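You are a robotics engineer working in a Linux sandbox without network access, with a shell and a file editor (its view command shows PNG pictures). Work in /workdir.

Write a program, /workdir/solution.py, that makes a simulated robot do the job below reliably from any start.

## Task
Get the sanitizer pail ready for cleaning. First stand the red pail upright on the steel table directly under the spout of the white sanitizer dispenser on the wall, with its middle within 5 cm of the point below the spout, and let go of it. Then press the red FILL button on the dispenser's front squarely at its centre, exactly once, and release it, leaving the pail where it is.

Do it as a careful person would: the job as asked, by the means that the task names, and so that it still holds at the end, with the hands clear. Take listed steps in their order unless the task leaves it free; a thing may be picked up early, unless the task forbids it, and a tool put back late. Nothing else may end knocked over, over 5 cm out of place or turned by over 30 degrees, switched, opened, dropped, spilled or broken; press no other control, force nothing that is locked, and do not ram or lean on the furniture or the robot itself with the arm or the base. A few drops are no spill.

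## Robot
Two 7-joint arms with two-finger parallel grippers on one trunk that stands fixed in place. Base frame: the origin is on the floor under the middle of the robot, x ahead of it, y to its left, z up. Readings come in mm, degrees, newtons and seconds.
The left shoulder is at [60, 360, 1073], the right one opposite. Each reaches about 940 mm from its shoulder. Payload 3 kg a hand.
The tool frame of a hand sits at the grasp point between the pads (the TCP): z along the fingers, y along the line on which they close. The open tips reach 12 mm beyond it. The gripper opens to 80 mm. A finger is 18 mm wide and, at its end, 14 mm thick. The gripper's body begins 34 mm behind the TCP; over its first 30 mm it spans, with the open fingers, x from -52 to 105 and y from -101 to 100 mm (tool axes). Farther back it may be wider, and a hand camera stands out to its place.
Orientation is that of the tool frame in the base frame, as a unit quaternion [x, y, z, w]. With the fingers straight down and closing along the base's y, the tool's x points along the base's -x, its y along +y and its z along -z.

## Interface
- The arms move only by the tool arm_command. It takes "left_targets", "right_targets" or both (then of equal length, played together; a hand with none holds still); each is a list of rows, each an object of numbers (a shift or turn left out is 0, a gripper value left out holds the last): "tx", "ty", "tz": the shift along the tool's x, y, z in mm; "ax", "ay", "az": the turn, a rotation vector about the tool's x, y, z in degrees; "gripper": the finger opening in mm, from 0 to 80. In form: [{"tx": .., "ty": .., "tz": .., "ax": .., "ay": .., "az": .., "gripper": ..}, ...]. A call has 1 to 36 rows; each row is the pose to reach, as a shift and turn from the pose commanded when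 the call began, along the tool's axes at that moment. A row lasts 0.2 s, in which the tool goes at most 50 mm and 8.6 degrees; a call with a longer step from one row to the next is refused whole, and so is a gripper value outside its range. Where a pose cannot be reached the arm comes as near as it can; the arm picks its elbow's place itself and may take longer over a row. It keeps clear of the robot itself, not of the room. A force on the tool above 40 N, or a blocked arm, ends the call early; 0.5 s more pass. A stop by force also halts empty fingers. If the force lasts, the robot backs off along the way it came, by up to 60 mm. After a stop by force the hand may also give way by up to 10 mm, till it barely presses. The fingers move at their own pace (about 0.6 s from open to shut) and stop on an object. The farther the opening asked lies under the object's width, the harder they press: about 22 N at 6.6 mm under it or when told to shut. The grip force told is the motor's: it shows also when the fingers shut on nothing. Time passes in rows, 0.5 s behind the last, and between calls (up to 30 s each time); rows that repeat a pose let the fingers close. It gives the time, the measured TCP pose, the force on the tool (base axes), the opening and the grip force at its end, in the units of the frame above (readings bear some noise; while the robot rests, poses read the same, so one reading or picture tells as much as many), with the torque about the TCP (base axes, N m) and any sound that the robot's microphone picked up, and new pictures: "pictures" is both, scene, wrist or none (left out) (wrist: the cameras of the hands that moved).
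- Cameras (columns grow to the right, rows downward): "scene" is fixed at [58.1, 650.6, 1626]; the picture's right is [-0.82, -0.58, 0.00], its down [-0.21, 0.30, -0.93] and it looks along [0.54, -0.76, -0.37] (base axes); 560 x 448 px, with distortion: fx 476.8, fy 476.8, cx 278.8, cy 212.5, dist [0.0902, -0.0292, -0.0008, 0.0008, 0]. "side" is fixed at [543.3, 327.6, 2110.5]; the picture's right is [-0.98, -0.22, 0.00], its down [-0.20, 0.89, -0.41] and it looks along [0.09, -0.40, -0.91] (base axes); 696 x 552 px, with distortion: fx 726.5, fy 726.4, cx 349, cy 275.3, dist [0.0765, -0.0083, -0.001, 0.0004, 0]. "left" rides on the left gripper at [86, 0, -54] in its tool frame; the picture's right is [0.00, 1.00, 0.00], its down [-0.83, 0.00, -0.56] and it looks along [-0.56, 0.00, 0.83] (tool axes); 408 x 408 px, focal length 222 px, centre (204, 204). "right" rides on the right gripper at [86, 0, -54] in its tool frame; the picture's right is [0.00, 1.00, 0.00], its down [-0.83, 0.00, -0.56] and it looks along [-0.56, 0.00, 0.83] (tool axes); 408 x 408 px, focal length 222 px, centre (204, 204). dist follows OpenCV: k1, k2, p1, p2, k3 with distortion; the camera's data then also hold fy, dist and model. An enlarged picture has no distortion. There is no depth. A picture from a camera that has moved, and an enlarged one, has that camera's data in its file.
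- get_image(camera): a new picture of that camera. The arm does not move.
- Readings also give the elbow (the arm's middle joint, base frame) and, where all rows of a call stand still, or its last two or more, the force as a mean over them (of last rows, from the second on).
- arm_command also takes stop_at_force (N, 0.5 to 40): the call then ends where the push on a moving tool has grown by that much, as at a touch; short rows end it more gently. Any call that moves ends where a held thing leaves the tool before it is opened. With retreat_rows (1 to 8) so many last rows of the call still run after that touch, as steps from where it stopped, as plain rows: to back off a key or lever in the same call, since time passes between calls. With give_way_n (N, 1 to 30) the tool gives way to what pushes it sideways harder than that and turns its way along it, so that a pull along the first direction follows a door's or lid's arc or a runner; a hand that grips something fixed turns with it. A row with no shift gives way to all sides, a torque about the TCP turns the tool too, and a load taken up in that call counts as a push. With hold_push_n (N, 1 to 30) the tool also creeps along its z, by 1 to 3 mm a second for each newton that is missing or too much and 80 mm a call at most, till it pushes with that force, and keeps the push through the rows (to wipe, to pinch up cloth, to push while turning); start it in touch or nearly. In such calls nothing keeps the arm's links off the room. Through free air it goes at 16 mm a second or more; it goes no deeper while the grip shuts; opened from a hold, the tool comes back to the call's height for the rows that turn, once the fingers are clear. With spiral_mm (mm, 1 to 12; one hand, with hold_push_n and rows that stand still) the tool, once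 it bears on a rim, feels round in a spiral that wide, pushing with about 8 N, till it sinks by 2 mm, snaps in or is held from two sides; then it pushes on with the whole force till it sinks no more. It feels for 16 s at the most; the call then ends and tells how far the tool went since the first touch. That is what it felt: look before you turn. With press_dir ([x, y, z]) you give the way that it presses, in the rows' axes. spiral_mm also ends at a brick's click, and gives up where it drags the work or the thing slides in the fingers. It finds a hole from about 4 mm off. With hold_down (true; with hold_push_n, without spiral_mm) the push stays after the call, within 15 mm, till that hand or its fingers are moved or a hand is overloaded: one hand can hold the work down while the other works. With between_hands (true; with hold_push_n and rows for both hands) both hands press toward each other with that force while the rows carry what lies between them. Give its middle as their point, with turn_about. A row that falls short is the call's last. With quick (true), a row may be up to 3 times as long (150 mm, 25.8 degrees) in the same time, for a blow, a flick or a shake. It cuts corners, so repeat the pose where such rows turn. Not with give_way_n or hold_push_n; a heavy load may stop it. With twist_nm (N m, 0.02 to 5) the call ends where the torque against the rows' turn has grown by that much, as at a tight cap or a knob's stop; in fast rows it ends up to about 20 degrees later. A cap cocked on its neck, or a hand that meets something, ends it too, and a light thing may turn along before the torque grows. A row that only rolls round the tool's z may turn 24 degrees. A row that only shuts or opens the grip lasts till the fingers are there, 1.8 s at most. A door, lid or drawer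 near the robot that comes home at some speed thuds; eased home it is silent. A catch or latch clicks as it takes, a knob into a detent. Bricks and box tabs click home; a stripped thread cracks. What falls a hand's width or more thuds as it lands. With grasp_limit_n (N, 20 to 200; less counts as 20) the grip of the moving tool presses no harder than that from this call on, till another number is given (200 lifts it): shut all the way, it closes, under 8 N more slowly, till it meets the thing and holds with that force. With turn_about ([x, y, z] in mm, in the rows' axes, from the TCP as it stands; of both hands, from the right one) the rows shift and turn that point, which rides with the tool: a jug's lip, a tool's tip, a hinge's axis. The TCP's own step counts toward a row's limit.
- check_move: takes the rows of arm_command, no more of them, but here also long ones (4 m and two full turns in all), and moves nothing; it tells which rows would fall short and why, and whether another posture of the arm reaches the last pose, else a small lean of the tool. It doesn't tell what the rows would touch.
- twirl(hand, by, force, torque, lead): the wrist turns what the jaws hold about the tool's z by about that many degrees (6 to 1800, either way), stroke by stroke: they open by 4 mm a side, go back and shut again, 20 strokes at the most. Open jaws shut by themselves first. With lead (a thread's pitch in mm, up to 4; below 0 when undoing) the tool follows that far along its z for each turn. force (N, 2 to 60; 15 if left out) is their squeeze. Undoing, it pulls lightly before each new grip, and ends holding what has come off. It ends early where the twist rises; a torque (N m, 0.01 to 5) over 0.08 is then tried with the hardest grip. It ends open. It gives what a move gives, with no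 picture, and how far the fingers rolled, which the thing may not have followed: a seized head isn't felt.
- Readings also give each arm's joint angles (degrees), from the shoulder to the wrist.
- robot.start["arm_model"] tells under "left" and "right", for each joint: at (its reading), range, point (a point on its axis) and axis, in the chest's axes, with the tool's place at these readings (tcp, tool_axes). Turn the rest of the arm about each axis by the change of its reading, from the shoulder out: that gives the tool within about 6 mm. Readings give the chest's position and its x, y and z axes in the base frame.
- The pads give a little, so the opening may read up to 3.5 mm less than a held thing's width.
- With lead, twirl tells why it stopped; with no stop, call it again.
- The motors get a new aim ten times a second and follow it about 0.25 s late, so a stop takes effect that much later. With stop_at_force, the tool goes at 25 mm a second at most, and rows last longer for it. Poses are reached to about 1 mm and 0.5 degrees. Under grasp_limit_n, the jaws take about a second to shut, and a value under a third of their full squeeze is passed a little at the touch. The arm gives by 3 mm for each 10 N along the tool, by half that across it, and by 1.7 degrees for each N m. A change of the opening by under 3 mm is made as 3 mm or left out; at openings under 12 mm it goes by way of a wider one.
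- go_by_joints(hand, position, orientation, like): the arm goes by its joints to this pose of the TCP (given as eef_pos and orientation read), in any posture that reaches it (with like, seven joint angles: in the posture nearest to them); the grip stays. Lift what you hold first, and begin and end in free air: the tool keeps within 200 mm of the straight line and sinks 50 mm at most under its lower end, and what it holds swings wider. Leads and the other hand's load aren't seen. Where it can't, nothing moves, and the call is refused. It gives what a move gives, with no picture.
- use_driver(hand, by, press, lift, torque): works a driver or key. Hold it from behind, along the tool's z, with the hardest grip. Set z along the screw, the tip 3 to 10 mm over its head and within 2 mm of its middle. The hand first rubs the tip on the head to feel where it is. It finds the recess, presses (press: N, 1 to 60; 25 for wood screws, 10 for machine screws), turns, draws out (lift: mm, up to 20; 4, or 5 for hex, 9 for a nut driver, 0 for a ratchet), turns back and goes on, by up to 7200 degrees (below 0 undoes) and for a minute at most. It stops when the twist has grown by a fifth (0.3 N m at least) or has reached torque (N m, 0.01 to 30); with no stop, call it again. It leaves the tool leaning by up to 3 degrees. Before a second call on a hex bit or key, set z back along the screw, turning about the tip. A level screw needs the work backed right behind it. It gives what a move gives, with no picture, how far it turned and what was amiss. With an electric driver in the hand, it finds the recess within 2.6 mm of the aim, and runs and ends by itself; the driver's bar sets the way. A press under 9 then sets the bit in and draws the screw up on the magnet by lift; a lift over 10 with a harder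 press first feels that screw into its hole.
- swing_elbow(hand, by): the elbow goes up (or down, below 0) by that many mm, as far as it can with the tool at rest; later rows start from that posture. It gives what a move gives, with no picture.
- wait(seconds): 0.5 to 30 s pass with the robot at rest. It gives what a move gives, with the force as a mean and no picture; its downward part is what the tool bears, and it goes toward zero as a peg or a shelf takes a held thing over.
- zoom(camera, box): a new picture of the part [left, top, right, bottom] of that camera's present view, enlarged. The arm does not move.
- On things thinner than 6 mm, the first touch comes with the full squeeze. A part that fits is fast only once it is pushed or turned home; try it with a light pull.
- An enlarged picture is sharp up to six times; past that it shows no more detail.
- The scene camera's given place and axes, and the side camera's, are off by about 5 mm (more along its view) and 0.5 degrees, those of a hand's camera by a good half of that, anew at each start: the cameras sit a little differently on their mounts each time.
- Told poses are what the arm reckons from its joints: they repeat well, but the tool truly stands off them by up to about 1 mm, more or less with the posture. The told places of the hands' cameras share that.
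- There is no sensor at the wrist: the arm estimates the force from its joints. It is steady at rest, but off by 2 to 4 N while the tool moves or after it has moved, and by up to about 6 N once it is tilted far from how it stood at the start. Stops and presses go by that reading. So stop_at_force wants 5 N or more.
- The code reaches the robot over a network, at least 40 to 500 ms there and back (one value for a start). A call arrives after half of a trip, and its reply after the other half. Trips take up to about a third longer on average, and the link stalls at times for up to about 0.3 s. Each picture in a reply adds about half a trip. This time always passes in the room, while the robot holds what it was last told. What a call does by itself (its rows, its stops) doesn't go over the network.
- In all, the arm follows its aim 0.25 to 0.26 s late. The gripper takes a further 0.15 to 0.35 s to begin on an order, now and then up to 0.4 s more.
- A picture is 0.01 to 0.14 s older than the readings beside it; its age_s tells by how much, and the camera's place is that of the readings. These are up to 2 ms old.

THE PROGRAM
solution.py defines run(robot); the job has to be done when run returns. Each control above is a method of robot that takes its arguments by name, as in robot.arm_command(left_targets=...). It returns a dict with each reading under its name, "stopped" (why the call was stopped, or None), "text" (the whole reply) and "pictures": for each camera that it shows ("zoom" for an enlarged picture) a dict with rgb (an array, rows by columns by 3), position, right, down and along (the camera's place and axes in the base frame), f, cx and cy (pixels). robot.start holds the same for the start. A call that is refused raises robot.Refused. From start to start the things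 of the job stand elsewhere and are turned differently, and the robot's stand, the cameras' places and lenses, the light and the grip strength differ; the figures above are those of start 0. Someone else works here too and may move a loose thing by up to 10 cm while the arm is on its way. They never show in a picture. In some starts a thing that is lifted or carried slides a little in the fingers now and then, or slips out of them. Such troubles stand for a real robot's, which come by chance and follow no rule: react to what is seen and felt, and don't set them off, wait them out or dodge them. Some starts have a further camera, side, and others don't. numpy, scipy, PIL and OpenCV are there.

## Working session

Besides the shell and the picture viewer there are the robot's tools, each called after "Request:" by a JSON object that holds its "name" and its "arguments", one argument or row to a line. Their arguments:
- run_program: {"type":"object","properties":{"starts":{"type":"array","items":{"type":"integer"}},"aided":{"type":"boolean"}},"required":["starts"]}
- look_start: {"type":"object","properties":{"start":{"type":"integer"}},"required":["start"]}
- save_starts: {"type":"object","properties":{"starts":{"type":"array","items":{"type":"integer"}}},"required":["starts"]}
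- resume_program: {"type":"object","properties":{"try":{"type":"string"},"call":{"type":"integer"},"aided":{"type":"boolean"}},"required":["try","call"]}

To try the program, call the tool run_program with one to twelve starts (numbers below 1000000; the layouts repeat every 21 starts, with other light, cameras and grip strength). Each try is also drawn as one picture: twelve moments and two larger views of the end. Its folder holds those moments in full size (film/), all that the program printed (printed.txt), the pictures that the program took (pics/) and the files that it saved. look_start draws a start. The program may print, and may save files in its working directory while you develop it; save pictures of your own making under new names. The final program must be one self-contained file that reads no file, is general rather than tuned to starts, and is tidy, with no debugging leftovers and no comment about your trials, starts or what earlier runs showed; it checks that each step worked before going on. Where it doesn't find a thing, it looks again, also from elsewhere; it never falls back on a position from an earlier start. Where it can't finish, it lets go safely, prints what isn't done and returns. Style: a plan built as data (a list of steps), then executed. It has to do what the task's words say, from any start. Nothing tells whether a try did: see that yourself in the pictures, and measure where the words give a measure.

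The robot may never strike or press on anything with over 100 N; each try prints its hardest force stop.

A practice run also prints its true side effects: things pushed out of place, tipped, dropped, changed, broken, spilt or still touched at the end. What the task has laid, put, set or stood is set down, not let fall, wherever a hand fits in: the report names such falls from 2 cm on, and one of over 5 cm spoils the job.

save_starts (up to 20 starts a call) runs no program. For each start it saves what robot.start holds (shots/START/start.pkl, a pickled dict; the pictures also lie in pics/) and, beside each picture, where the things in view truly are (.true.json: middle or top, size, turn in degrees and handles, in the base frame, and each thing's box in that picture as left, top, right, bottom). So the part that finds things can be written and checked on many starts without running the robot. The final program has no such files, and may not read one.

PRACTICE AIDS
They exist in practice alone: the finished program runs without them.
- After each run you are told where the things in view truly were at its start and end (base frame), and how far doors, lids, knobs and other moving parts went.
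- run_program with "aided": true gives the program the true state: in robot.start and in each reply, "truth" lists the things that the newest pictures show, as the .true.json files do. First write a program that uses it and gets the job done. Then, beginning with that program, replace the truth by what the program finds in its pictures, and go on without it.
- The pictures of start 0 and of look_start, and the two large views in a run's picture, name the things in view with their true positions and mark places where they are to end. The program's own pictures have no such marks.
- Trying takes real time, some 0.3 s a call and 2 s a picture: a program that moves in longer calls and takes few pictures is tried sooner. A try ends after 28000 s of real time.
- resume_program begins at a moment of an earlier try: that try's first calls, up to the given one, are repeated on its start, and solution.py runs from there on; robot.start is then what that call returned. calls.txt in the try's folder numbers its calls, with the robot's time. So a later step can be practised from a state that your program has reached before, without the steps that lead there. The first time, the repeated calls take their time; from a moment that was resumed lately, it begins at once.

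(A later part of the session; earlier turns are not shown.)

```bash
cd /workdir && cat dev/build.sh && cat dev/part_vision.py
```

```text
#!/bin/bash
cd /workdir/dev
sed -i "s/^    print('spout'/    DEBUG('RESULT spout'/" part_vision.py
if [ "$1" = final ]; then cat part_vision.py part_motion.py | grep -v '^ *DEBUG(' > ../solution.py
else (cat part_vision.py part_motion.py; printf '\n\ndef DEBUG(*a):\n    print("  #", *a)\n') > ../solution.py; fi
python3 -c "import sys; sys.dont_write_bytecode=True; sys.path.insert(0,'/workdir'); import solution"
"""Stand the red pail under the sanitizer dispenser's spout, then press FILL once.

The hand nearer to the dispenser works, the other one watches with its camera.
Lengths are in mm, angles in degrees, forces in N, all in the robot's base frame.
"""
import itertools
from dataclasses import dataclass, replace

import cv2
import numpy as np
from scipy.optimize import least_squares
from scipy.spatial.transform import Rotation

UP = np.array([0.0, 0.0, 1.0])


# ---------------------------------------------------------------- geometry

def unit(vector):
    vector = np.asarray(vector, float)
    return vector / np.linalg.norm(vector)


def flat(vector):
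    """The level part of a vector."""
    return np.array([vector[0], vector[1], 0.0])


def turn(axis, angle):
    return Rotation.from_rotvec(unit(axis) * angle, degrees=True).as_matrix()


def level(bearing):
    """The level unit vector with this bearing."""
    return np.array([np.cos(np.radians(bearing)), np.sin(np.radians(bearing)), 0.0])


def bearing_of(vector):
    return float(np.degrees(np.arctan2(vector[1], vector[0])))


# ---------------------------------------------------------------- pictures

RED = 0.47                                   # redness above which a pixel is red plastic
MOUNT_DOUBT = np.array([0.25] * 3 + [2.0] * 3)   # how far a camera may sit off its told pose


class View:
    """A picture with its pinhole camera; `mount` corrects the camera's told pose."""

    def __init__(self, camera, picture, mount):
        self.camera, self.mount = camera, mount
        self.position = np.asarray(picture["position"], float)
        self.axes = np.array([picture["right"], picture["down"], picture["along"]], float)
        self.focal = np.array([picture["f"], picture.get("fy") or picture["f"]], float)
        self.centre = np.array([picture["cx"], picture["cy"]], float) - 0.5
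        self.rgb = np.ascontiguousarray(picture["rgb"], np.uint8)
        if picture.get("dist") is not None:
            matrix = np.diag([*self.focal, 1.0])
            matrix[:2, 2] = self.centre
            self.rgb = cv2.undistort(self.rgb, matrix, np.asarray(picture["dist"], float))
        self.size = np.array(self.rgb.shape[1::-1])
        r, g, b = cv2.split(cv2.GaussianBlur(self.rgb.astype(np.float32), (0, 0), 0.7))
        self.redness = (r - np.maximum(g, b) - np.abs(g - b)) / (r + 12)

    def project(self, points, mount=None):
        mount = self.mount if mount is None else mount
        fix = Rotation.from_rotvec(mount[:3], degrees=True).as_matrix()
        local = (np.asarray(points) - self.position) @ (fix @ self.axes).T + mount[3:]
        return local[..., :2] / np.maximum(local[..., 2:], 1.0) * self.focal + self.centre

    def ray(self, pixel):
        return unit(np.append((pixel - self.centre) / self.focal, 1.0) @ self.axes)

    def mm_per_pixel(self, point):
        return max((point - self.position) @ self.axes[2], 1.0) / self.focal[0]


def sample(image, pixels):
    """The image's values at a two-dimensional array of pixel positions."""
    pixels = pixels.astype(np.float32)
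    return cv2.remap(image, pixels[..., 0], pixels[..., 1], cv2.INTER_LINEAR,
                     borderMode=cv2.BORDER_REPLICATE)


@dataclass
class Patch:
    """A red patch in a view: its middle, its area and points on its sharp outer edges."""
    view: View
    middle: np.ndarray
    area: float
    edge: np.ndarray


def red_patches(view, bridge=5):
    """The red patches of a view, largest first; gaps under `bridge` pixels are closed."""
    mask = cv2.morphologyEx((view.redness > RED).astype(np.uint8), cv2.MORPH_CLOSE,
                            np.ones((bridge, bridge), np.uint8))
    patches = []
    for contour in cv2.findContours(mask, cv2.RETR_EXTERNAL, cv2.CHAIN_APPROX_NONE)[0]:
        hull = cv2.convexHull(contour)
        moments = cv2.moments(hull)
        if moments["m00"] < 40:
            continue
        middle = np.array([moments["m10"], moments["m01"]]) / moments["m00"]
        edge = sharp_edges(view.redness, hull[:, 0].astype(float))
        if len(edge) >= 12:
            patches.append(Patch(view, middle, moments["m00"], edge))
    return sorted(patches, key=lambda patch: -patch.area)


def sharp_edges(redness, hull, count=80):
    """Points near a convex hull at which the redness drops steeply on the way out."""
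    ring = np.vstack([hull, hull[:1]])
    way = np.append(0.0, np.cumsum(np.linalg.norm(np.diff(ring, axis=0), axis=1)))
    marks = np.linspace(0, way[-1], count, endpoint=False)
    points = np.stack([np.interp(marks, way, ring[:, i]) for i in (0, 1)], axis=1)
    along = np.roll(points, -1, axis=0) - np.roll(points, 1, axis=0)
    outward = along[:, ::-1] * [1, -1] / np.linalg.norm(along, axis=1, keepdims=True)
    steps = np.arange(-4, 6.01, 0.25)
    profiles = sample(redness, points[:, None] + steps[:, None] * outward[:, None])
    drops = profiles[:, :-8] - profiles[:, 8:]
    edge = points + steps[4:-4][drops.argmax(axis=1), None] * outward
    steepest = drops.max(axis=1)
    clear_of_border = np.all((edge > 3) & (edge < np.array(redness.shape[::-1]) - 4), axis=1)
    return edge[clear_of_border & (steepest > max(0.1, 0.4 * np.percentile(steepest, 80)))]


def misfit(patch, corners, mount=None):
    """How far (mm) a patch's edge lies outside the silhouette of a convex solid."""
    pixels = patch.view.project(corners, mount)
    hull = pixels[cv2.convexHull(pixels.astype(np.float32), returnPoints=False)[:, 0]]
    along = np.roll(hull, -1, axis=0) - hull
    outward = along[:, ::-1] * [1, -1] / (np.linalg.norm(along, axis=1, keepdims=True) + 1e-9)
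    outside = (patch.edge @ outward.T - np.sum(hull * outward, axis=1)).max(axis=1)
    return outside * patch.view.mm_per_pixel(corners.mean(axis=0))


def agreement(patch, corners):
    """The share of the way round a solid's silhouette along which a patch's edge fits it."""
    middle = corners.mean(axis=0)
    limit = max(3.0, 1.2 * patch.view.mm_per_pixel(middle))
    pixels = patch.view.project(corners)
    spokes = patch.edge[np.abs(misfit(patch, corners)) < limit] - pixels.mean(axis=0)
    spokes = spokes @ np.linalg.inv(np.linalg.cholesky(np.cov(pixels.T) + np.eye(2))).T
    return len(set(np.floor(np.arctan2(spokes[:, 1], spokes[:, 0]) * 15 / np.pi))) / 30


def softened(errors, scale):
    """Errors in units of `scale`, flattened so that outliers count for little."""
    return np.sign(errors) * np.sqrt(np.log1p((errors / scale) ** 2))


# ---------------------------------------------------------------- the dispenser

@dataclass
class Dispenser:
    """The dispenser's front: the red FILL key, with the red name plate above it."""
    key: np.ndarray      # centre of the key's face
    bearing: float       # of the way in which the key is pressed
    sizes: np.ndarray    # key: width, height, depth; plate: width, height, rise over the key

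    @property
    def inward(self):
        return level(self.bearing)

    @property
    def leftward(self):
        return level(self.bearing + 90)

    def solids(self):
        """The corners of the key and of the name plate."""
        width, height, depth, plate_width, plate_height, rise = self.sizes
        box = np.array(list(itertools.product((0, 1), (-0.5, 0.5), (-0.5, 0.5))))
        axes = np.array([self.inward, self.leftward, UP])
        plate = box[4:] * [depth, plate_width, plate_height] + [0, 0, rise]
        return self.key + box * [depth, width, height] @ axes, self.key + plate @ axes


FRONT_SIZES = np.array([59.0, 49.0, 8.0, 149.0, 49.0, 115.0])    # first guess


def fit_dispenser(guess, sightings, mounts=None):
    """Fits the front to (key patch, plate patch) pairs; gives it and their least agreement.

    With `mounts`, the sizes and the cameras' mounts are fitted too, the latter in place.
    """
    cameras = sorted({key.view.camera for key, _ in sightings}) if mounts else []

    def unpack(x):
        front = Dispenser(x[:3], x[3], x[4:10] if mounts else guess.sizes)
        return front, dict(zip(cameras, x[10:].reshape(-1, 6)))

    def errors(x):
        front, fitted = unpack(x)
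        return np.concatenate([misfit(patch, solid, fitted.get(patch.view.camera))
                               for pair in sightings for patch, solid in zip(pair, front.solids())])

    def cost(x, scale):
        terms = [0.4 * softened(errors(x), scale)]
        if mounts:
            terms += [(x[4:10] - FRONT_SIZES) / 5.0, (x[10:].reshape(-1, 6) / MOUNT_DOUBT).ravel()]
        return np.concatenate(terms)

    x = np.append(guess.key, guess.bearing)
    if mounts:
        x = np.concatenate([x, guess.sizes] + [mounts[camera] for camera in cameras])
    for scale in (8.0, 1.0):
        x = least_squares(cost, x, args=(scale,), max_nfev=25, ftol=1e-4).x
    front, fitted = unpack(x)
    for camera, mount in fitted.items():
        mounts[camera][:] = mount
    return front, min(agreement(patch, solid)
                      for pair in sightings for patch, solid in zip(pair, front.solids()))


def sight_dispenser(view, near=None):
    """Finds the key and plate in one view; gives the front and the two patches, or None."""
    best, most = None, 0.55
    patches = red_patches(view)[:8]
    for key, plate in itertools.permutations(patches, 2):
        to_key, to_plate = view.ray(key.middle), view.ray(plate.middle)
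        rise = to_plate[2] / np.hypot(*to_plate[:2]) - to_key[2] / np.hypot(*to_key[:2])
        if rise < 0.05 or not 0.7 < plate.area / key.area < 6:
            continue
        if np.linalg.norm(unit(flat(to_key)) - unit(flat(to_plate))) > 0.4 * rise:
            continue
        place = view.position + to_key / np.hypot(*to_key[:2]) * FRONT_SIZES[5] / rise
        if np.linalg.norm(place - view.position) > 1500:
            continue
        if near is not None and np.linalg.norm(place - near.key) > 150:
            continue
        bearings = [near.bearing] if near else bearing_of(to_key) + np.array([-35.0, 35.0])
        for bearing in bearings:
            front, share = fit_dispenser(Dispenser(place, bearing, FRONT_SIZES), [(key, plate)])
            if share > most:
                best, most = (front, (key, plate)), share
    return best


SPOUT_RADIUS = 7.0


def tube_end_scores(view, points):
    """For each point: how much (0 to 1) it looks like the open end of a hanging tube.

    The view is laid on an upright board with 1 mm pixels. A tube's end has two upright
    edges above it, a level edge across it and no upright edges below it.
    """
    middle = points.mean(axis=0)
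    normal = unit(flat(middle - view.position))
    across = np.cross(normal, UP)
    half = 200
    rows, columns = np.mgrid[-half:half, -half:half]
    board = sample(view.rgb.astype(np.float32),
                   view.project(middle + columns[..., None] * across - rows[..., None] * UP))
    board = cv2.GaussianBlur(np.log(board + 20), (0, 0), 1.2)
    sideways = np.sum(cv2.blur(cv2.Sobel(board, -1, 1, 0), (1, 7)) ** 2, axis=-1)
    downward = np.sum(cv2.blur(cv2.Sobel(board, -1, 0, 1), (7, 1)) ** 2, axis=-1)
    grain = 6 * np.median(sideways) + 1e-3
    upright = cv2.blur(sideways / (sideways + 4 * downward + grain), (1, 27))
    crosswise = cv2.dilate(downward / (downward + sideways + grain), np.ones((3, 1)))
    radius = int(SPOUT_RADIUS)
    tube = np.minimum(np.roll(upright, radius, axis=1), np.roll(upright, -radius, axis=1))
    scores = np.maximum(np.roll(tube, 16, axis=0) - 0.7 * np.roll(tube, -17, axis=0), 0)
    scores = cv2.GaussianBlur(scores * (0.4 + 0.6 * crosswise), (0, 0), 1.2)

    rays = points - view.position
    on_board = rays * ((middle - view.position) @ normal / (rays @ normal))[:, None]
    on_board += view.position - middle
    row = np.clip(np.rint(half - on_board @ UP), 0, 2 * half - 1).astype(int)
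    column = np.clip(np.rint(half + on_board @ across), 0, 2 * half - 1).astype(int)
    pixels = view.project(points)
    return scores[row, column] * np.all((pixels > 8) & (pixels < view.size - 8), axis=1)


def sight_spout(dispenser, views):
    """The spout's tip: the one tube end below the key that the views agree on, or None."""
    grid = np.mgrid[-180:21:2, -30:31:2, -280:-139:2].reshape(3, -1).T
    points = dispenser.key + grid @ np.array([dispenser.inward, dispenser.leftward, UP])
    scores = np.mean([np.sqrt(tube_end_scores(view, points)) for view in views], axis=0) ** 2
    tip = points[scores.argmax()]
    rival = scores[np.linalg.norm((points - tip)[:, :2], axis=1) > 25].max()
    DEBUG('RESULT spout', scores.max().round(3), rival.round(3), grid[scores.argmax()])
    return tip if scores.max() > max(0.2, 1.2 * rival) else None


# ---------------------------------------------------------------- the pail

RIM_RADIUS, FOOT_RADIUS, PAIL_HEIGHT = 85.0, 70.0, 140.0
TAPER = np.degrees(np.arctan2(RIM_RADIUS - FOOT_RADIUS, PAIL_HEIGHT))
CIRCLE = np.array([level(bearing) for bearing in range(0, 360, 6)])
PAIL = np.vstack([RIM_RADIUS * CIRCLE, FOOT_RADIUS * CIRCLE - PAIL_HEIGHT * UP])
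TO_MIDDLE = -PAIL_HEIGHT / 2 * UP      # a pail's place is the centre of its rim


def fit_pail(patch, guess, doubt):
    """The place, within about `doubt` of a guess, of the upright pail that fits a patch best."""
    size = patch.view.mm_per_pixel(guess + TO_MIDDLE)

    def cost(place, scale):
        errors = misfit(patch, place + PAIL) * size / patch.view.mm_per_pixel(place + TO_MIDDLE)
        return np.append(softened(errors, scale), (place - guess) / doubt)

    place = guess
    for scale in (12.0, 1.5):
        place = least_squares(cost, place, args=(scale,), max_nfev=30, ftol=1e-4).x
    return place


def sight_pail(view):
    """The place of the upright pail, if this view shows most of its outline; else None."""
    for patch in red_patches(view, bridge=3)[:3]:
        ray = view.ray(patch.middle)
        spread = np.sqrt(patch.area / np.pi) / view.focal[0] * (ray @ view.axes[2]) ** 1.5
        distance = 1.1 * RIM_RADIUS / spread
        if ray[2] < -0.2 and distance < 1800:
            place = fit_pail(patch, view.position + distance * ray - TO_MIDDLE, 200.0)
            if agreement(patch, place + PAIL) >= 0.55:
                return place
    return None
```

```bash
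cd /workdir && cat dev/part_motion.py
```

```text
# ---------------------------------------------------------------- the robot

CAMERA_AT = np.array([86.0, 0.0, -54.0])     # a hand camera in its tool frame
CAMERA_AXES = np.array([[0.0, -0.8265, -0.5629], [1.0, 0.0, 0.0], [0.0, -0.5629, 0.8265]])
TIP = 12.0                                   # the fingertips reach this far beyond the TCP
HAND_BOXES = np.array([                      # fingers, body, fittings and wrist, in the tool frame
    [[-10, -40, -34], [10, 40, TIP]],
    [[-26, -104, -105], [26, 104, -34]],
    [[-75, -30, -110], [105, 30, -34]],
    [[-55, -55, -290], [55, 55, -105]]])
MAX_ROWS = 36


class Setback(Exception):
    """A step did not come off."""


@dataclass
class Pose:
    position: np.ndarray
    axes: np.ndarray     # the tool's x, y and z as columns

    def shifted(self, shift):
        return Pose(self.position + shift, self.axes)

    def backed(self, distance):
        return self.shifted(-distance * self.axes[:, 2])

    def offset_to(self, other):
        """The shift and turn to another pose, along this pose's axes."""
        rotation = Rotation.from_matrix(self.axes.T @ other.axes).as_rotvec(degrees=True)
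        return np.append(self.axes.T @ (other.position - self.position), rotation)

    def way_to(self, other, mm, degrees):
        """Poses on the straight way to another pose, in steps no longer than those given."""
        offset = self.offset_to(other)
        count = int(np.ceil(max(np.linalg.norm(offset[:3]) / mm,
                                np.linalg.norm(offset[3:]) / degrees, 1)))
        return [Pose(self.position + self.axes @ part[:3],
                     self.axes @ Rotation.from_rotvec(part[3:], degrees=True).as_matrix())
                for part in np.outer(np.arange(1, count + 1) / count, offset)]


def way_through(poses, mm, degrees):
    return [pose for a, b in zip(poses, poses[1:]) for pose in a.way_to(b, mm, degrees)]


def looking(eye, target):
    """The tool pose that puts its camera at `eye`, facing `target`."""
    along = unit(target - eye)
    right = unit(np.cross(UP, along))
    axes = np.column_stack([right, np.cross(along, right), along]) @ CAMERA_AXES.T
    return Pose(eye - axes @ CAMERA_AT, axes)


def clearance(poses, points):
    """The least distance between the hand at these poses and the points."""
    local = np.array([(points - pose.position) @ pose.axes for pose in poses])[:, :, None]
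    beyond = np.maximum(HAND_BOXES[:, 0] - local, local - HAND_BOXES[:, 1])
    return float(np.linalg.norm(np.maximum(beyond, 0), axis=-1).min())


class Rig:
    """The robot with its newest readings, moved by poses in the base frame."""

    def __init__(self, robot):
        self.robot = robot
        self.readings = dict(robot.start)
        self.frames = dict(robot.start["pictures"])
        self.mounts = {camera: np.zeros(6) for camera in self.frames}
        self.fixed_cameras = [camera for camera in self.frames if camera not in ("left", "right")]
        self.clicks = 0

    def note(self, reply):
        self.readings.update(reply)
        self.clicks += sum(line.count("click") for line in reply["text"].splitlines()
                           if line.startswith("heard"))
        return reply

    def pose(self, hand):
        return Pose(np.array(self.readings[f"{hand}_eef_pos"], float),
                    Rotation.from_quat(self.readings[f"{hand}_orientation"]).as_matrix())

    def opening(self, hand):
        return self.readings[f"{hand}_width"]

    def shoulder(self, hand):
        return np.add(self.readings["chest position"],
                      self.readings["arm_model"][hand]["point"][0])

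    def nearer_hand(self, point):
        return min(("left", "right"), key=lambda hand: np.linalg.norm(point - self.shoulder(hand)))

    def stretch(self, hand, pose):
        """The distance from shoulder to wrist joint that a tool pose takes."""
        wrist = pose.axes.T @ (pose.backed(207).position - self.shoulder(hand))
        return float(np.hypot(wrist[2], np.hypot(*wrist[:2]) - 88))

    def rows(self, hand, poses, **extra):
        here = self.pose(hand)
        return {f"{hand}_targets": [
            dict(zip(("tx", "ty", "tz", "ax", "ay", "az"), here.offset_to(pose).tolist()), **extra)
            for pose in poses]}

    def reaches(self, hand, poses):
        """Whether the arm can go straight through these poses from where it is."""
        try:
            reply = self.robot.check_move(**self.rows(hand, poses))
        except self.robot.Refused:
            return False
        DEBUG('check', hand, reply["text"][:300])
        return "every row is in reach" in reply["text"]

    def follow(self, hand, poses, mm=35.0, degrees=7.0, gripper=None, **options):
        """Goes straight through the poses; gives the reason if it was stopped, else None."""
        way = way_through([self.pose(hand), *poses], mm, degrees)
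        way.append(way[-1])
        extra = {} if gripper is None else {"gripper": gripper}
        for first in range(0, len(way), MAX_ROWS):
            rows = self.rows(hand, way[first:first + MAX_ROWS], **extra)
            stopped = self.note(self.robot.arm_command(**rows, **options))["stopped"]
            DEBUG('move', hand, self.readings['clock'], self.readings[f'{hand}_eef_pos'], 'err', (self.pose(hand).position - poses[-1].position).round(1), 'F', self.readings[f'{hand}_ft_force'], 'w', self.opening(hand), 'q', self.readings[f'{hand}_joint angles'], stopped)
            if stopped:
                return stopped
        return None

    def move(self, hand, *poses, **options):
        """Goes straight through the poses, and makes sure that the hand has arrived."""
        stopped = self.follow(hand, poses, **options)
        if stopped:
            raise Setback(stopped)
        offset = self.pose(hand).offset_to(poses[-1])
        if np.linalg.norm(offset[:3]) > 6 or np.linalg.norm(offset[3:]) > 3:
            raise Setback(f"the {hand} hand fell short of its aim")

    def move_to_any(self, hand, poses, **options):
        """Goes to the first of the poses that is in reach; tells whether there was one."""
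        for pose in poses:
            if self.reaches(hand, [pose]):
                self.move(hand, pose, **options)
                return True
        return False

    def set_fingers(self, hand, opening):
        rows = {f"{hand}_targets": [{"gripper": opening}] * 4}
        self.note(self.robot.arm_command(**rows))
        DEBUG('fingers', self.opening(hand))

    def view(self, camera, picture):
        return View(camera, picture, self.mounts[camera])

    def look(self, camera):
        return self.view(camera, self.robot.get_image(camera=camera)["pictures"][camera])

    def look_closely(self, camera, point, radius):
        """An enlarged view of what lies within `radius` of a point; the whole one if need be."""
        frame = dict(self.frames[camera])
        if camera not in self.fixed_cameras:
            pose = self.pose(camera)
            frame["position"] = pose.position + pose.axes @ CAMERA_AT
            frame["right"], frame["down"], frame["along"] = (pose.axes @ CAMERA_AXES).T
        whole = self.view(camera, frame)
        middle, half = whole.project(point), radius / whole.mm_per_pixel(point)
        low, high = np.maximum(middle - half, 0), np.minimum(middle + half, whole.size)
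        if np.any(high - low < half):
            return self.look(camera)
        reply = self.robot.zoom(camera=camera, box=[int(value) for value in (*low, *high)])
        return self.view(camera, reply["pictures"]["zoom"])


# ---------------------------------------------------------------- gripping and pressing

GRIP_TILT = 30.0         # the hand leans back so far, to pass in front of the spout
GRIP_DEPTH = 12.0        # of the TCP under the rim
GRIP_OPENING = 44.0
APPROACH = 60.0          # the straight last stretch of the fingers on to the rim
LIFT = 18.0              # there is little headroom under the spout
WELL_PLACED = 15.0       # the pail is set anew if its middle is farther from under the spout
PLACED = 40.0            # the same, once that has been tried; the task allows 50
STAND_OFF = 150.0        # in front of the key
KEY_GAP = 10.0           # between fingertips and key when the stroke begins


@dataclass
class Grip:
    """A pinch of the pail's wall, on the left (side 1) or right (-1) as seen along a heading."""
    side: int
    pick: float          # heading when the pail is taken up
    place: float         # and when it is set down

    def on(self, pail, heading):
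        ahead, left = level(heading), level(heading + 90)
        axes = (turn(ahead, -self.side * pail.taper) @ turn(left, -GRIP_TILT)
                @ np.column_stack([-ahead, left, -UP]))
        return Pose(pail.top + self.side * (pail.sizes[0] - 3.0) * left - GRIP_DEPTH * UP, axes)

    def carrying(self, pail, spout, count=6):
        """Poses that take the lifted pail in a straight line to under the spout."""
        return [self.on(replace(pail, top=pail.top + share * flat(spout - pail.top) + LIFT * UP),
                        self.pick + share * (self.place - self.pick))
                for share in np.linspace(0, 1, count)]

    def route(self, pail, spout):
        """All poses of the hand from its last look at the pail to its look at the result."""
        placed = replace(pail, top=pail.top + flat(spout - pail.top))
        taken, left = self.on(pail, self.pick), self.on(placed, self.place)
        return [overlooking(pail, self.pick), taken.backed(APPROACH), taken,
                *self.carrying(pail, spout),
                left, left.backed(APPROACH), overlooking(placed, self.place)]


def overlooking(pail, heading):
    """A pose from which the hand's camera sees the whole pail from near by."""
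    return looking(pail.middle - 220 * level(heading) + 260 * UP, pail.middle)


def pressing_poses(dispenser, shoulder):
    """Poses with the fingertips on the key's centre, the squarest first."""
    inward = dispenser.inward
    square = np.column_stack([-UP, np.cross(inward, -UP), inward])
    hinge = np.cross(inward, dispenser.key - shoulder)
    sense = np.sign(shoulder[1])
    for lean, roll in itertools.product((0, 4, 8, 12), (20, 45, 0, 70)):
        axes = turn(hinge, lean) @ turn(inward, sense * roll) @ square
        yield Pose(dispenser.key, axes).backed(TIP)


# ---------------------------------------------------------------- the steps

class Job:
    """What is known so far, and the steps of the plan."""

    def __init__(self, robot):
        self.rig = Rig(robot)
        self.hand = self.watcher = None
        self.dispenser = self.spout = self.pail = self.grip = self.on_key = None
        self.sightings = []
        self.holding = False
        self.placings = 0
        self.way_out = []        # poses that take the hand away from the pail or the key

    def aim(self, hand, target):
        """Points a hand's camera at a target from a lookout in front of its shoulder."""
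        shoulder = self.rig.shoulder(hand)
        eyes = [shoulder + [ahead, -np.sign(shoulder[1]) * inward, rise]
                for ahead, inward, rise in ((200, 100, 400), (260, 100, 440), (160, 30, 450))]
        return self.rig.move_to_any(hand, [looking(eye, target) for eye in eyes], gripper=80)

    def obstacles(self):
        """Points on the spout and on the dispenser's front."""
        front = self.dispenser
        bend, root = self.spout + 50 * UP, front.key + 50 * front.inward - 120 * UP
        face = [front.key + across * front.leftward + rise * UP
                for across in range(-210, 211, 35) for rise in (-130, -90, -30)]
        return np.vstack([np.linspace(self.spout, bend, 6), np.linspace(bend, root, 10), face])

    def off_target(self, pail):
        return float(np.linalg.norm(flat(pail.top - self.spout)))

    def pail_is_placed(self):
        return self.off_target(self.pail) < (WELL_PLACED if self.placings < 2 else PLACED)

    def find_dispenser(self):
        rig = self.rig
        hints = [sight_dispenser(rig.view(camera, rig.frames[camera]))
                 for camera in rig.fixed_cameras]
        targets = [hint[0].key for hint in hints if hint]
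        targets += [800 * level(bearing) + 1350 * UP for bearing in (10, 45, -10, -45, 75, -75)]
        for target in targets:
            hand = rig.nearer_hand(target)
            if self.aim(hand, target) and (seen := sight_dispenser(rig.look(hand))):
                self.dispenser = seen[0]
                self.hand = rig.nearer_hand(self.dispenser.key)
                self.watcher = "right" if self.hand == "left" else "left"
                DEBUG('rough', self.dispenser)
                return
        raise Setback("the dispenser is nowhere to be seen")

    def survey_dispenser(self):
        rig, front = self.rig, self.dispenser
        middle = front.key - 40 * front.inward - 45 * UP
        outward = -np.sign(rig.shoulder(self.hand)[1])
        views, self.sightings = [], []

        def look_from_here(camera):
            views.append(rig.look_closely(camera, middle, 240))
            if seen := sight_dispenser(views[-1], near=front):
                self.sightings.append(seen[1])

        if self.aim(self.watcher, middle):
            look_from_here(self.watcher)
        for slant, rise in ((30, 110), (0, 110), (45, 60), (15, 170), (-15, 110)):
            back = -level(front.bearing + outward * slant)
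            poses = [looking(middle + distance * back + (rise + more) * UP, middle)
                     for distance, more in ((390, 0), (360, 50), (440, 50))]
            if rig.move_to_any(self.hand, poses, gripper=80):
                look_from_here(self.hand)
            if len(views) >= 3 and len(self.sightings) >= 2:
                self.dispenser, share = fit_dispenser(front, self.sightings, rig.mounts)
                self.spout = sight_spout(self.dispenser, views)
                DEBUG('RESULT survey', self.dispenser.key.round(1), round(self.dispenser.bearing, 1), self.dispenser.sizes.round(1), len(self.sightings), share, 'spout', self.spout)
                if share >= 0.5 and self.spout is not None:
                    return
        raise Setback("the key and the spout could not be made out")

    def grips(self, pail):
        """The grips that clear the dispenser and are in reach, the easiest first."""
        def strain(grip):
            placed = replace(pail, top=pail.top + flat(self.spout - pail.top))
            poses = grip.on(pail, grip.pick), grip.on(placed, grip.place)
            stretches = np.array([self.rig.stretch(self.hand, pose) for pose in poses])
            cramped = np.maximum(400 - stretches, 0) + np.maximum(stretches - 600, 0)
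            return (np.sum((cramped / 50) ** 2) + ((grip.pick - grip.place) / 45) ** 2
                    + ((grip.place - facing) / 30) ** 2
                    + 0.5 * (grip.side != np.sign(self.rig.shoulder(self.hand)[1])))

        facing, obstacles = self.dispenser.bearing, self.obstacles()
        options = [Grip(side, facing + pick, facing + place) for side, pick, place
                   in itertools.product((1, -1), range(-90, 91, 15), range(-45, 46, 15))]
        for grip in sorted(options, key=strain)[:90]:
            route = grip.route(pail, self.spout)
            way = way_through([self.rig.pose(self.hand), *route], 15, 5)
            if clearance(way, obstacles) > SPOUT_RADIUS + 5 and self.rig.reaches(self.hand, route):
                DEBUG('RESULT grip', grip.side, round(grip.pick - facing), round(grip.place - facing), round(strain(grip), 2), round(clearance(way, obstacles), 1))
                yield grip

    def choose_grip(self):
        self.grip = next(self.grips(self.pail), None)
        if self.grip is None:
            raise Setback("no grip on the pail is in reach")

    def spot_pail(self, cameras):
        """The pail as the first of the cameras that sees it has it, or None."""
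        sizes = self.pail.sizes if self.pail else PAIL_SIZES
        for camera in cameras:
            seen = sight_pail(self.rig.look(camera), sizes)
            if seen and seen[0].top[2] < self.spout[2]:
                return seen
        return None

    def measure_pail(self):
        """Measures the pail with the working hand's camera and, if it agrees, the watcher's."""
        seen = self.spot_pail([self.hand])
        if not seen:
            raise Setback("the pail is not seen standing upright")
        self.pail, patch = seen
        also = sight_pail(self.rig.look_closely(self.watcher, self.pail.middle, 160),
                          self.pail.sizes)
        DEBUG('single', self.pail.top.round(1), also and also[0].top.round(1))
        if also:
            pail, share = fit_pail(self.pail, [patch, also[1]], 2.0)
            if share >= 0.5 and np.linalg.norm(pail.top - self.pail.top) < 15:
                self.pail = pail
            DEBUG('RESULT pail', self.pail.top.round(1), self.pail.sizes.round(1), share)

    def find_pail(self):
        rig, front = self.rig, self.dispenser
        table = self.spout - 120 * front.inward - 180 * UP
        self.aim(self.watcher, table)
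        seen = self.spot_pail([self.watcher, *rig.fixed_cameras])
        for across in (0, 300, -300):
            if not seen and self.aim(self.hand, table + across * front.leftward):
                seen = self.spot_pail([self.hand])
        if not seen:
            raise Setback("the pail is not seen standing upright")
        self.pail = seen[0]
        self.choose_grip()
        rig.move(self.hand, overlooking(self.pail, self.grip.pick), gripper=GRIP_OPENING)
        self.measure_pail()

    def grip_pail(self):
        rig = self.rig
        self.choose_grip()
        over, above, taken = self.grip.route(self.pail, self.spout)[:3]
        rig.move(self.hand, over, above, gripper=GRIP_OPENING)
        self.way_out = [above, over]
        patches = red_patches(rig.look(self.hand), bridge=3)
        DEBUG('RESULT still', patches and np.percentile(np.abs(misfit(patches[0], self.pail.solid())), [50, 70, 90]).round(1))
        if not patches or np.percentile(np.abs(misfit(patches[0], self.pail.solid())), 70) > 6:
            raise Setback("the pail is no longer where it was seen")
        rig.move(self.hand, taken, mm=5, stop_at_force=7)
        rig.set_fingers(self.hand, 0)
        self.holding = True
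        self.check_hold()

    def check_hold(self):
        if not 1.5 < self.rig.opening(self.hand) < 12:
            raise Setback("the pail's wall is not between the fingers")

    def carry_pail(self):
        lifted, *way = self.grip.carrying(self.pail, self.spout)
        self.rig.move(self.hand, lifted, mm=5)
        self.check_hold()
        self.rig.move(self.hand, *way, mm=15, degrees=3)
        self.check_hold()

    def let_go(self):
        """Lowers what the hand holds till the table bears it, and opens the fingers."""
        rig = self.rig
        floor = self.pail.top[2] - GRIP_DEPTH - 3
        for _ in range(3):
            here = rig.pose(self.hand)
            drop = here.position[2] - floor
            if drop < 4 or rig.opening(self.hand) < 1.5:
                break
            stopped = rig.follow(self.hand, [here.shifted(-drop * UP)], mm=2, stop_at_force=6)
            if not stopped or here.position[2] - rig.pose(self.hand).position[2] < 1.5:
                break
        rig.set_fingers(self.hand, GRIP_OPENING)
        self.holding = False
        self.way_out = [rig.pose(self.hand).backed(APPROACH)]

    def withdraw(self):
        """Lets go safely and takes the hand away from the pail or the key."""
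        if self.holding:
            self.let_go()
        for pose in self.way_out:
            self.rig.follow(self.hand, [pose], mm=15, degrees=5)
        self.way_out = []

    def check_placing(self):
        self.placings += 1
        self.rig.move(self.hand, self.grip.route(self.pail, self.spout)[-1])
        self.measure_pail()
        if not self.pail_is_placed():
            raise Setback(f"the pail stands {self.off_target(self.pail):.0f} mm off")

    def choose_pressing_pose(self):
        inward = self.dispenser.inward
        for pose in pressing_poses(self.dispenser, self.rig.shoulder(self.hand)):
            stroke = [pose.shifted(-STAND_OFF * inward), pose.shifted(KEY_GAP * inward)]
            if self.rig.stretch(self.hand, stroke[1]) < 712 and self.rig.reaches(self.hand, stroke):
                self.on_key = pose
                DEBUG('RESULT press lean', np.degrees(np.arccos(min(1, pose.axes[:, 2] @ inward))).round(1), round(self.rig.stretch(self.hand, stroke[1])))
                return
        raise Setback("the key is out of reach")

    def line_up_with_key(self):
        rig = self.rig
        self.choose_pressing_pose()
        stand_off = self.on_key.shifted(-STAND_OFF * self.dispenser.inward)
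        rig.move(self.hand, stand_off, gripper=0)
        if seen := sight_dispenser(rig.look(self.hand), near=self.dispenser):
            self.dispenser, _ = fit_dispenser(self.dispenser, [*self.sightings, seen[1]], rig.mounts)
            self.on_key = Pose(self.dispenser.key, self.on_key.axes).backed(TIP)
        DEBUG('RESULT key', bool(seen), self.dispenser.key.round(1))
        self.way_out = [stand_off]
        rig.move(self.hand, self.on_key.shifted(-30 * self.dispenser.inward), mm=20)
        rig.move(self.hand, self.on_key.shifted(-KEY_GAP * self.dispenser.inward),
                 mm=3, stop_at_force=6)

    def check_pail_stayed(self):
        """Looks from afar whether the pail still stands under the spout."""
        for camera in (self.watcher, *self.rig.fixed_cameras):
            view = self.rig.look_closely(camera, self.pail.middle, 220)
            if seen := sight_pail(view, self.pail.sizes):
                ray = seen[0].top - view.position
                top = view.position + ray * (self.pail.top[2] - view.position[2]) / ray[2]
                DEBUG('RESULT stayed', camera, top.round(1))
                if np.linalg.norm(top - self.pail.top) < 25:
                    return
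        raise Setback("the pail is not seen where it was set down")

    def press_key(self):
        """One slow stroke to the key's stop and back; a firmer one only if it did not click."""
        rig, inward = self.rig, self.dispenser.inward
        for force, depth in ((12, 10), (28, 17)):
            stroke = np.linspace(-KEY_GAP, depth, MAX_ROWS - 2)[1:]
            way = [self.on_key.shifted(distance * inward)
                   for distance in (*stroke, depth - 8, depth - 16, depth - 24)]
            clicks = rig.clicks
            reply = rig.note(rig.robot.arm_command(**rig.rows(self.hand, way),
                                                   stop_at_force=force, retreat_rows=3))
            DEBUG('RESULT stroke', [l for l in reply['text'].splitlines() if not l.startswith(('left', 'right', 'chest'))], ((rig.pose(self.hand).position - self.on_key.position) @ inward).round(1))
            if rig.clicks > clicks:
                return
            rig.move(self.hand, self.on_key.shifted(-KEY_GAP * inward), mm=3)
        raise Setback("the key did not click")

    def await_filling(self):
        self.rig.note(self.rig.robot.wait(seconds=4))


# ---------------------------------------------------------------- the plan

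@dataclass
class Step:
    name: str
    action: object
    resume_at: str = None    # the step to go back to after a setback
    tries: int = 3
    needless: object = None  # tells when the step can be left out


PLAN = [
    Step("find the dispenser", Job.find_dispenser, tries=2),
    Step("measure the key and the spout", Job.survey_dispenser, "find the dispenser"),
    Step("find the pail", Job.find_pail, tries=5),
    Step("grip the pail's rim", Job.grip_pail, "find the pail", 6, Job.pail_is_placed),
    Step("carry the pail under the spout", Job.carry_pail, "find the pail", 6, Job.pail_is_placed),
    Step("set the pail down and let go", Job.withdraw, "find the pail", 3, Job.pail_is_placed),
    Step("check the pail's place", Job.check_placing, "find the pail", 5, Job.pail_is_placed),
    Step("line up with the FILL key", Job.line_up_with_key),
    Step("check that the pail has stayed", Job.check_pail_stayed, "find the pail"),
    Step("press FILL once", Job.press_key, tries=1),
    Step("take the hand away", Job.withdraw),
    Step("let the pail fill", Job.await_filling),
    Step("check the pail at the end", Job.check_pail_stayed, tries=2),
]


def run(robot):
    job = Job(robot)
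    names = [step.name for step in PLAN]
    setbacks = dict.fromkeys(names, 0)
    index = 0
    while index < len(PLAN):
        step = PLAN[index]
        try:
            if not (step.needless and step.needless(job)):
                step.action(job)
            index += 1
        except (Setback, robot.Refused) as trouble:
            print(f"{step.name}: {trouble}")
            job.withdraw()
            setbacks[step.name] += 1
            if setbacks[step.name] >= step.tries:
                print("Not done: " + "; ".join(names[index:]))
                return
            index = names.index(step.resume_at or step.name)
    print(f"Done: the pail stands {job.off_target(job.pail):.0f} mm from the point under "
          "the spout, and FILL was pressed once.")
```

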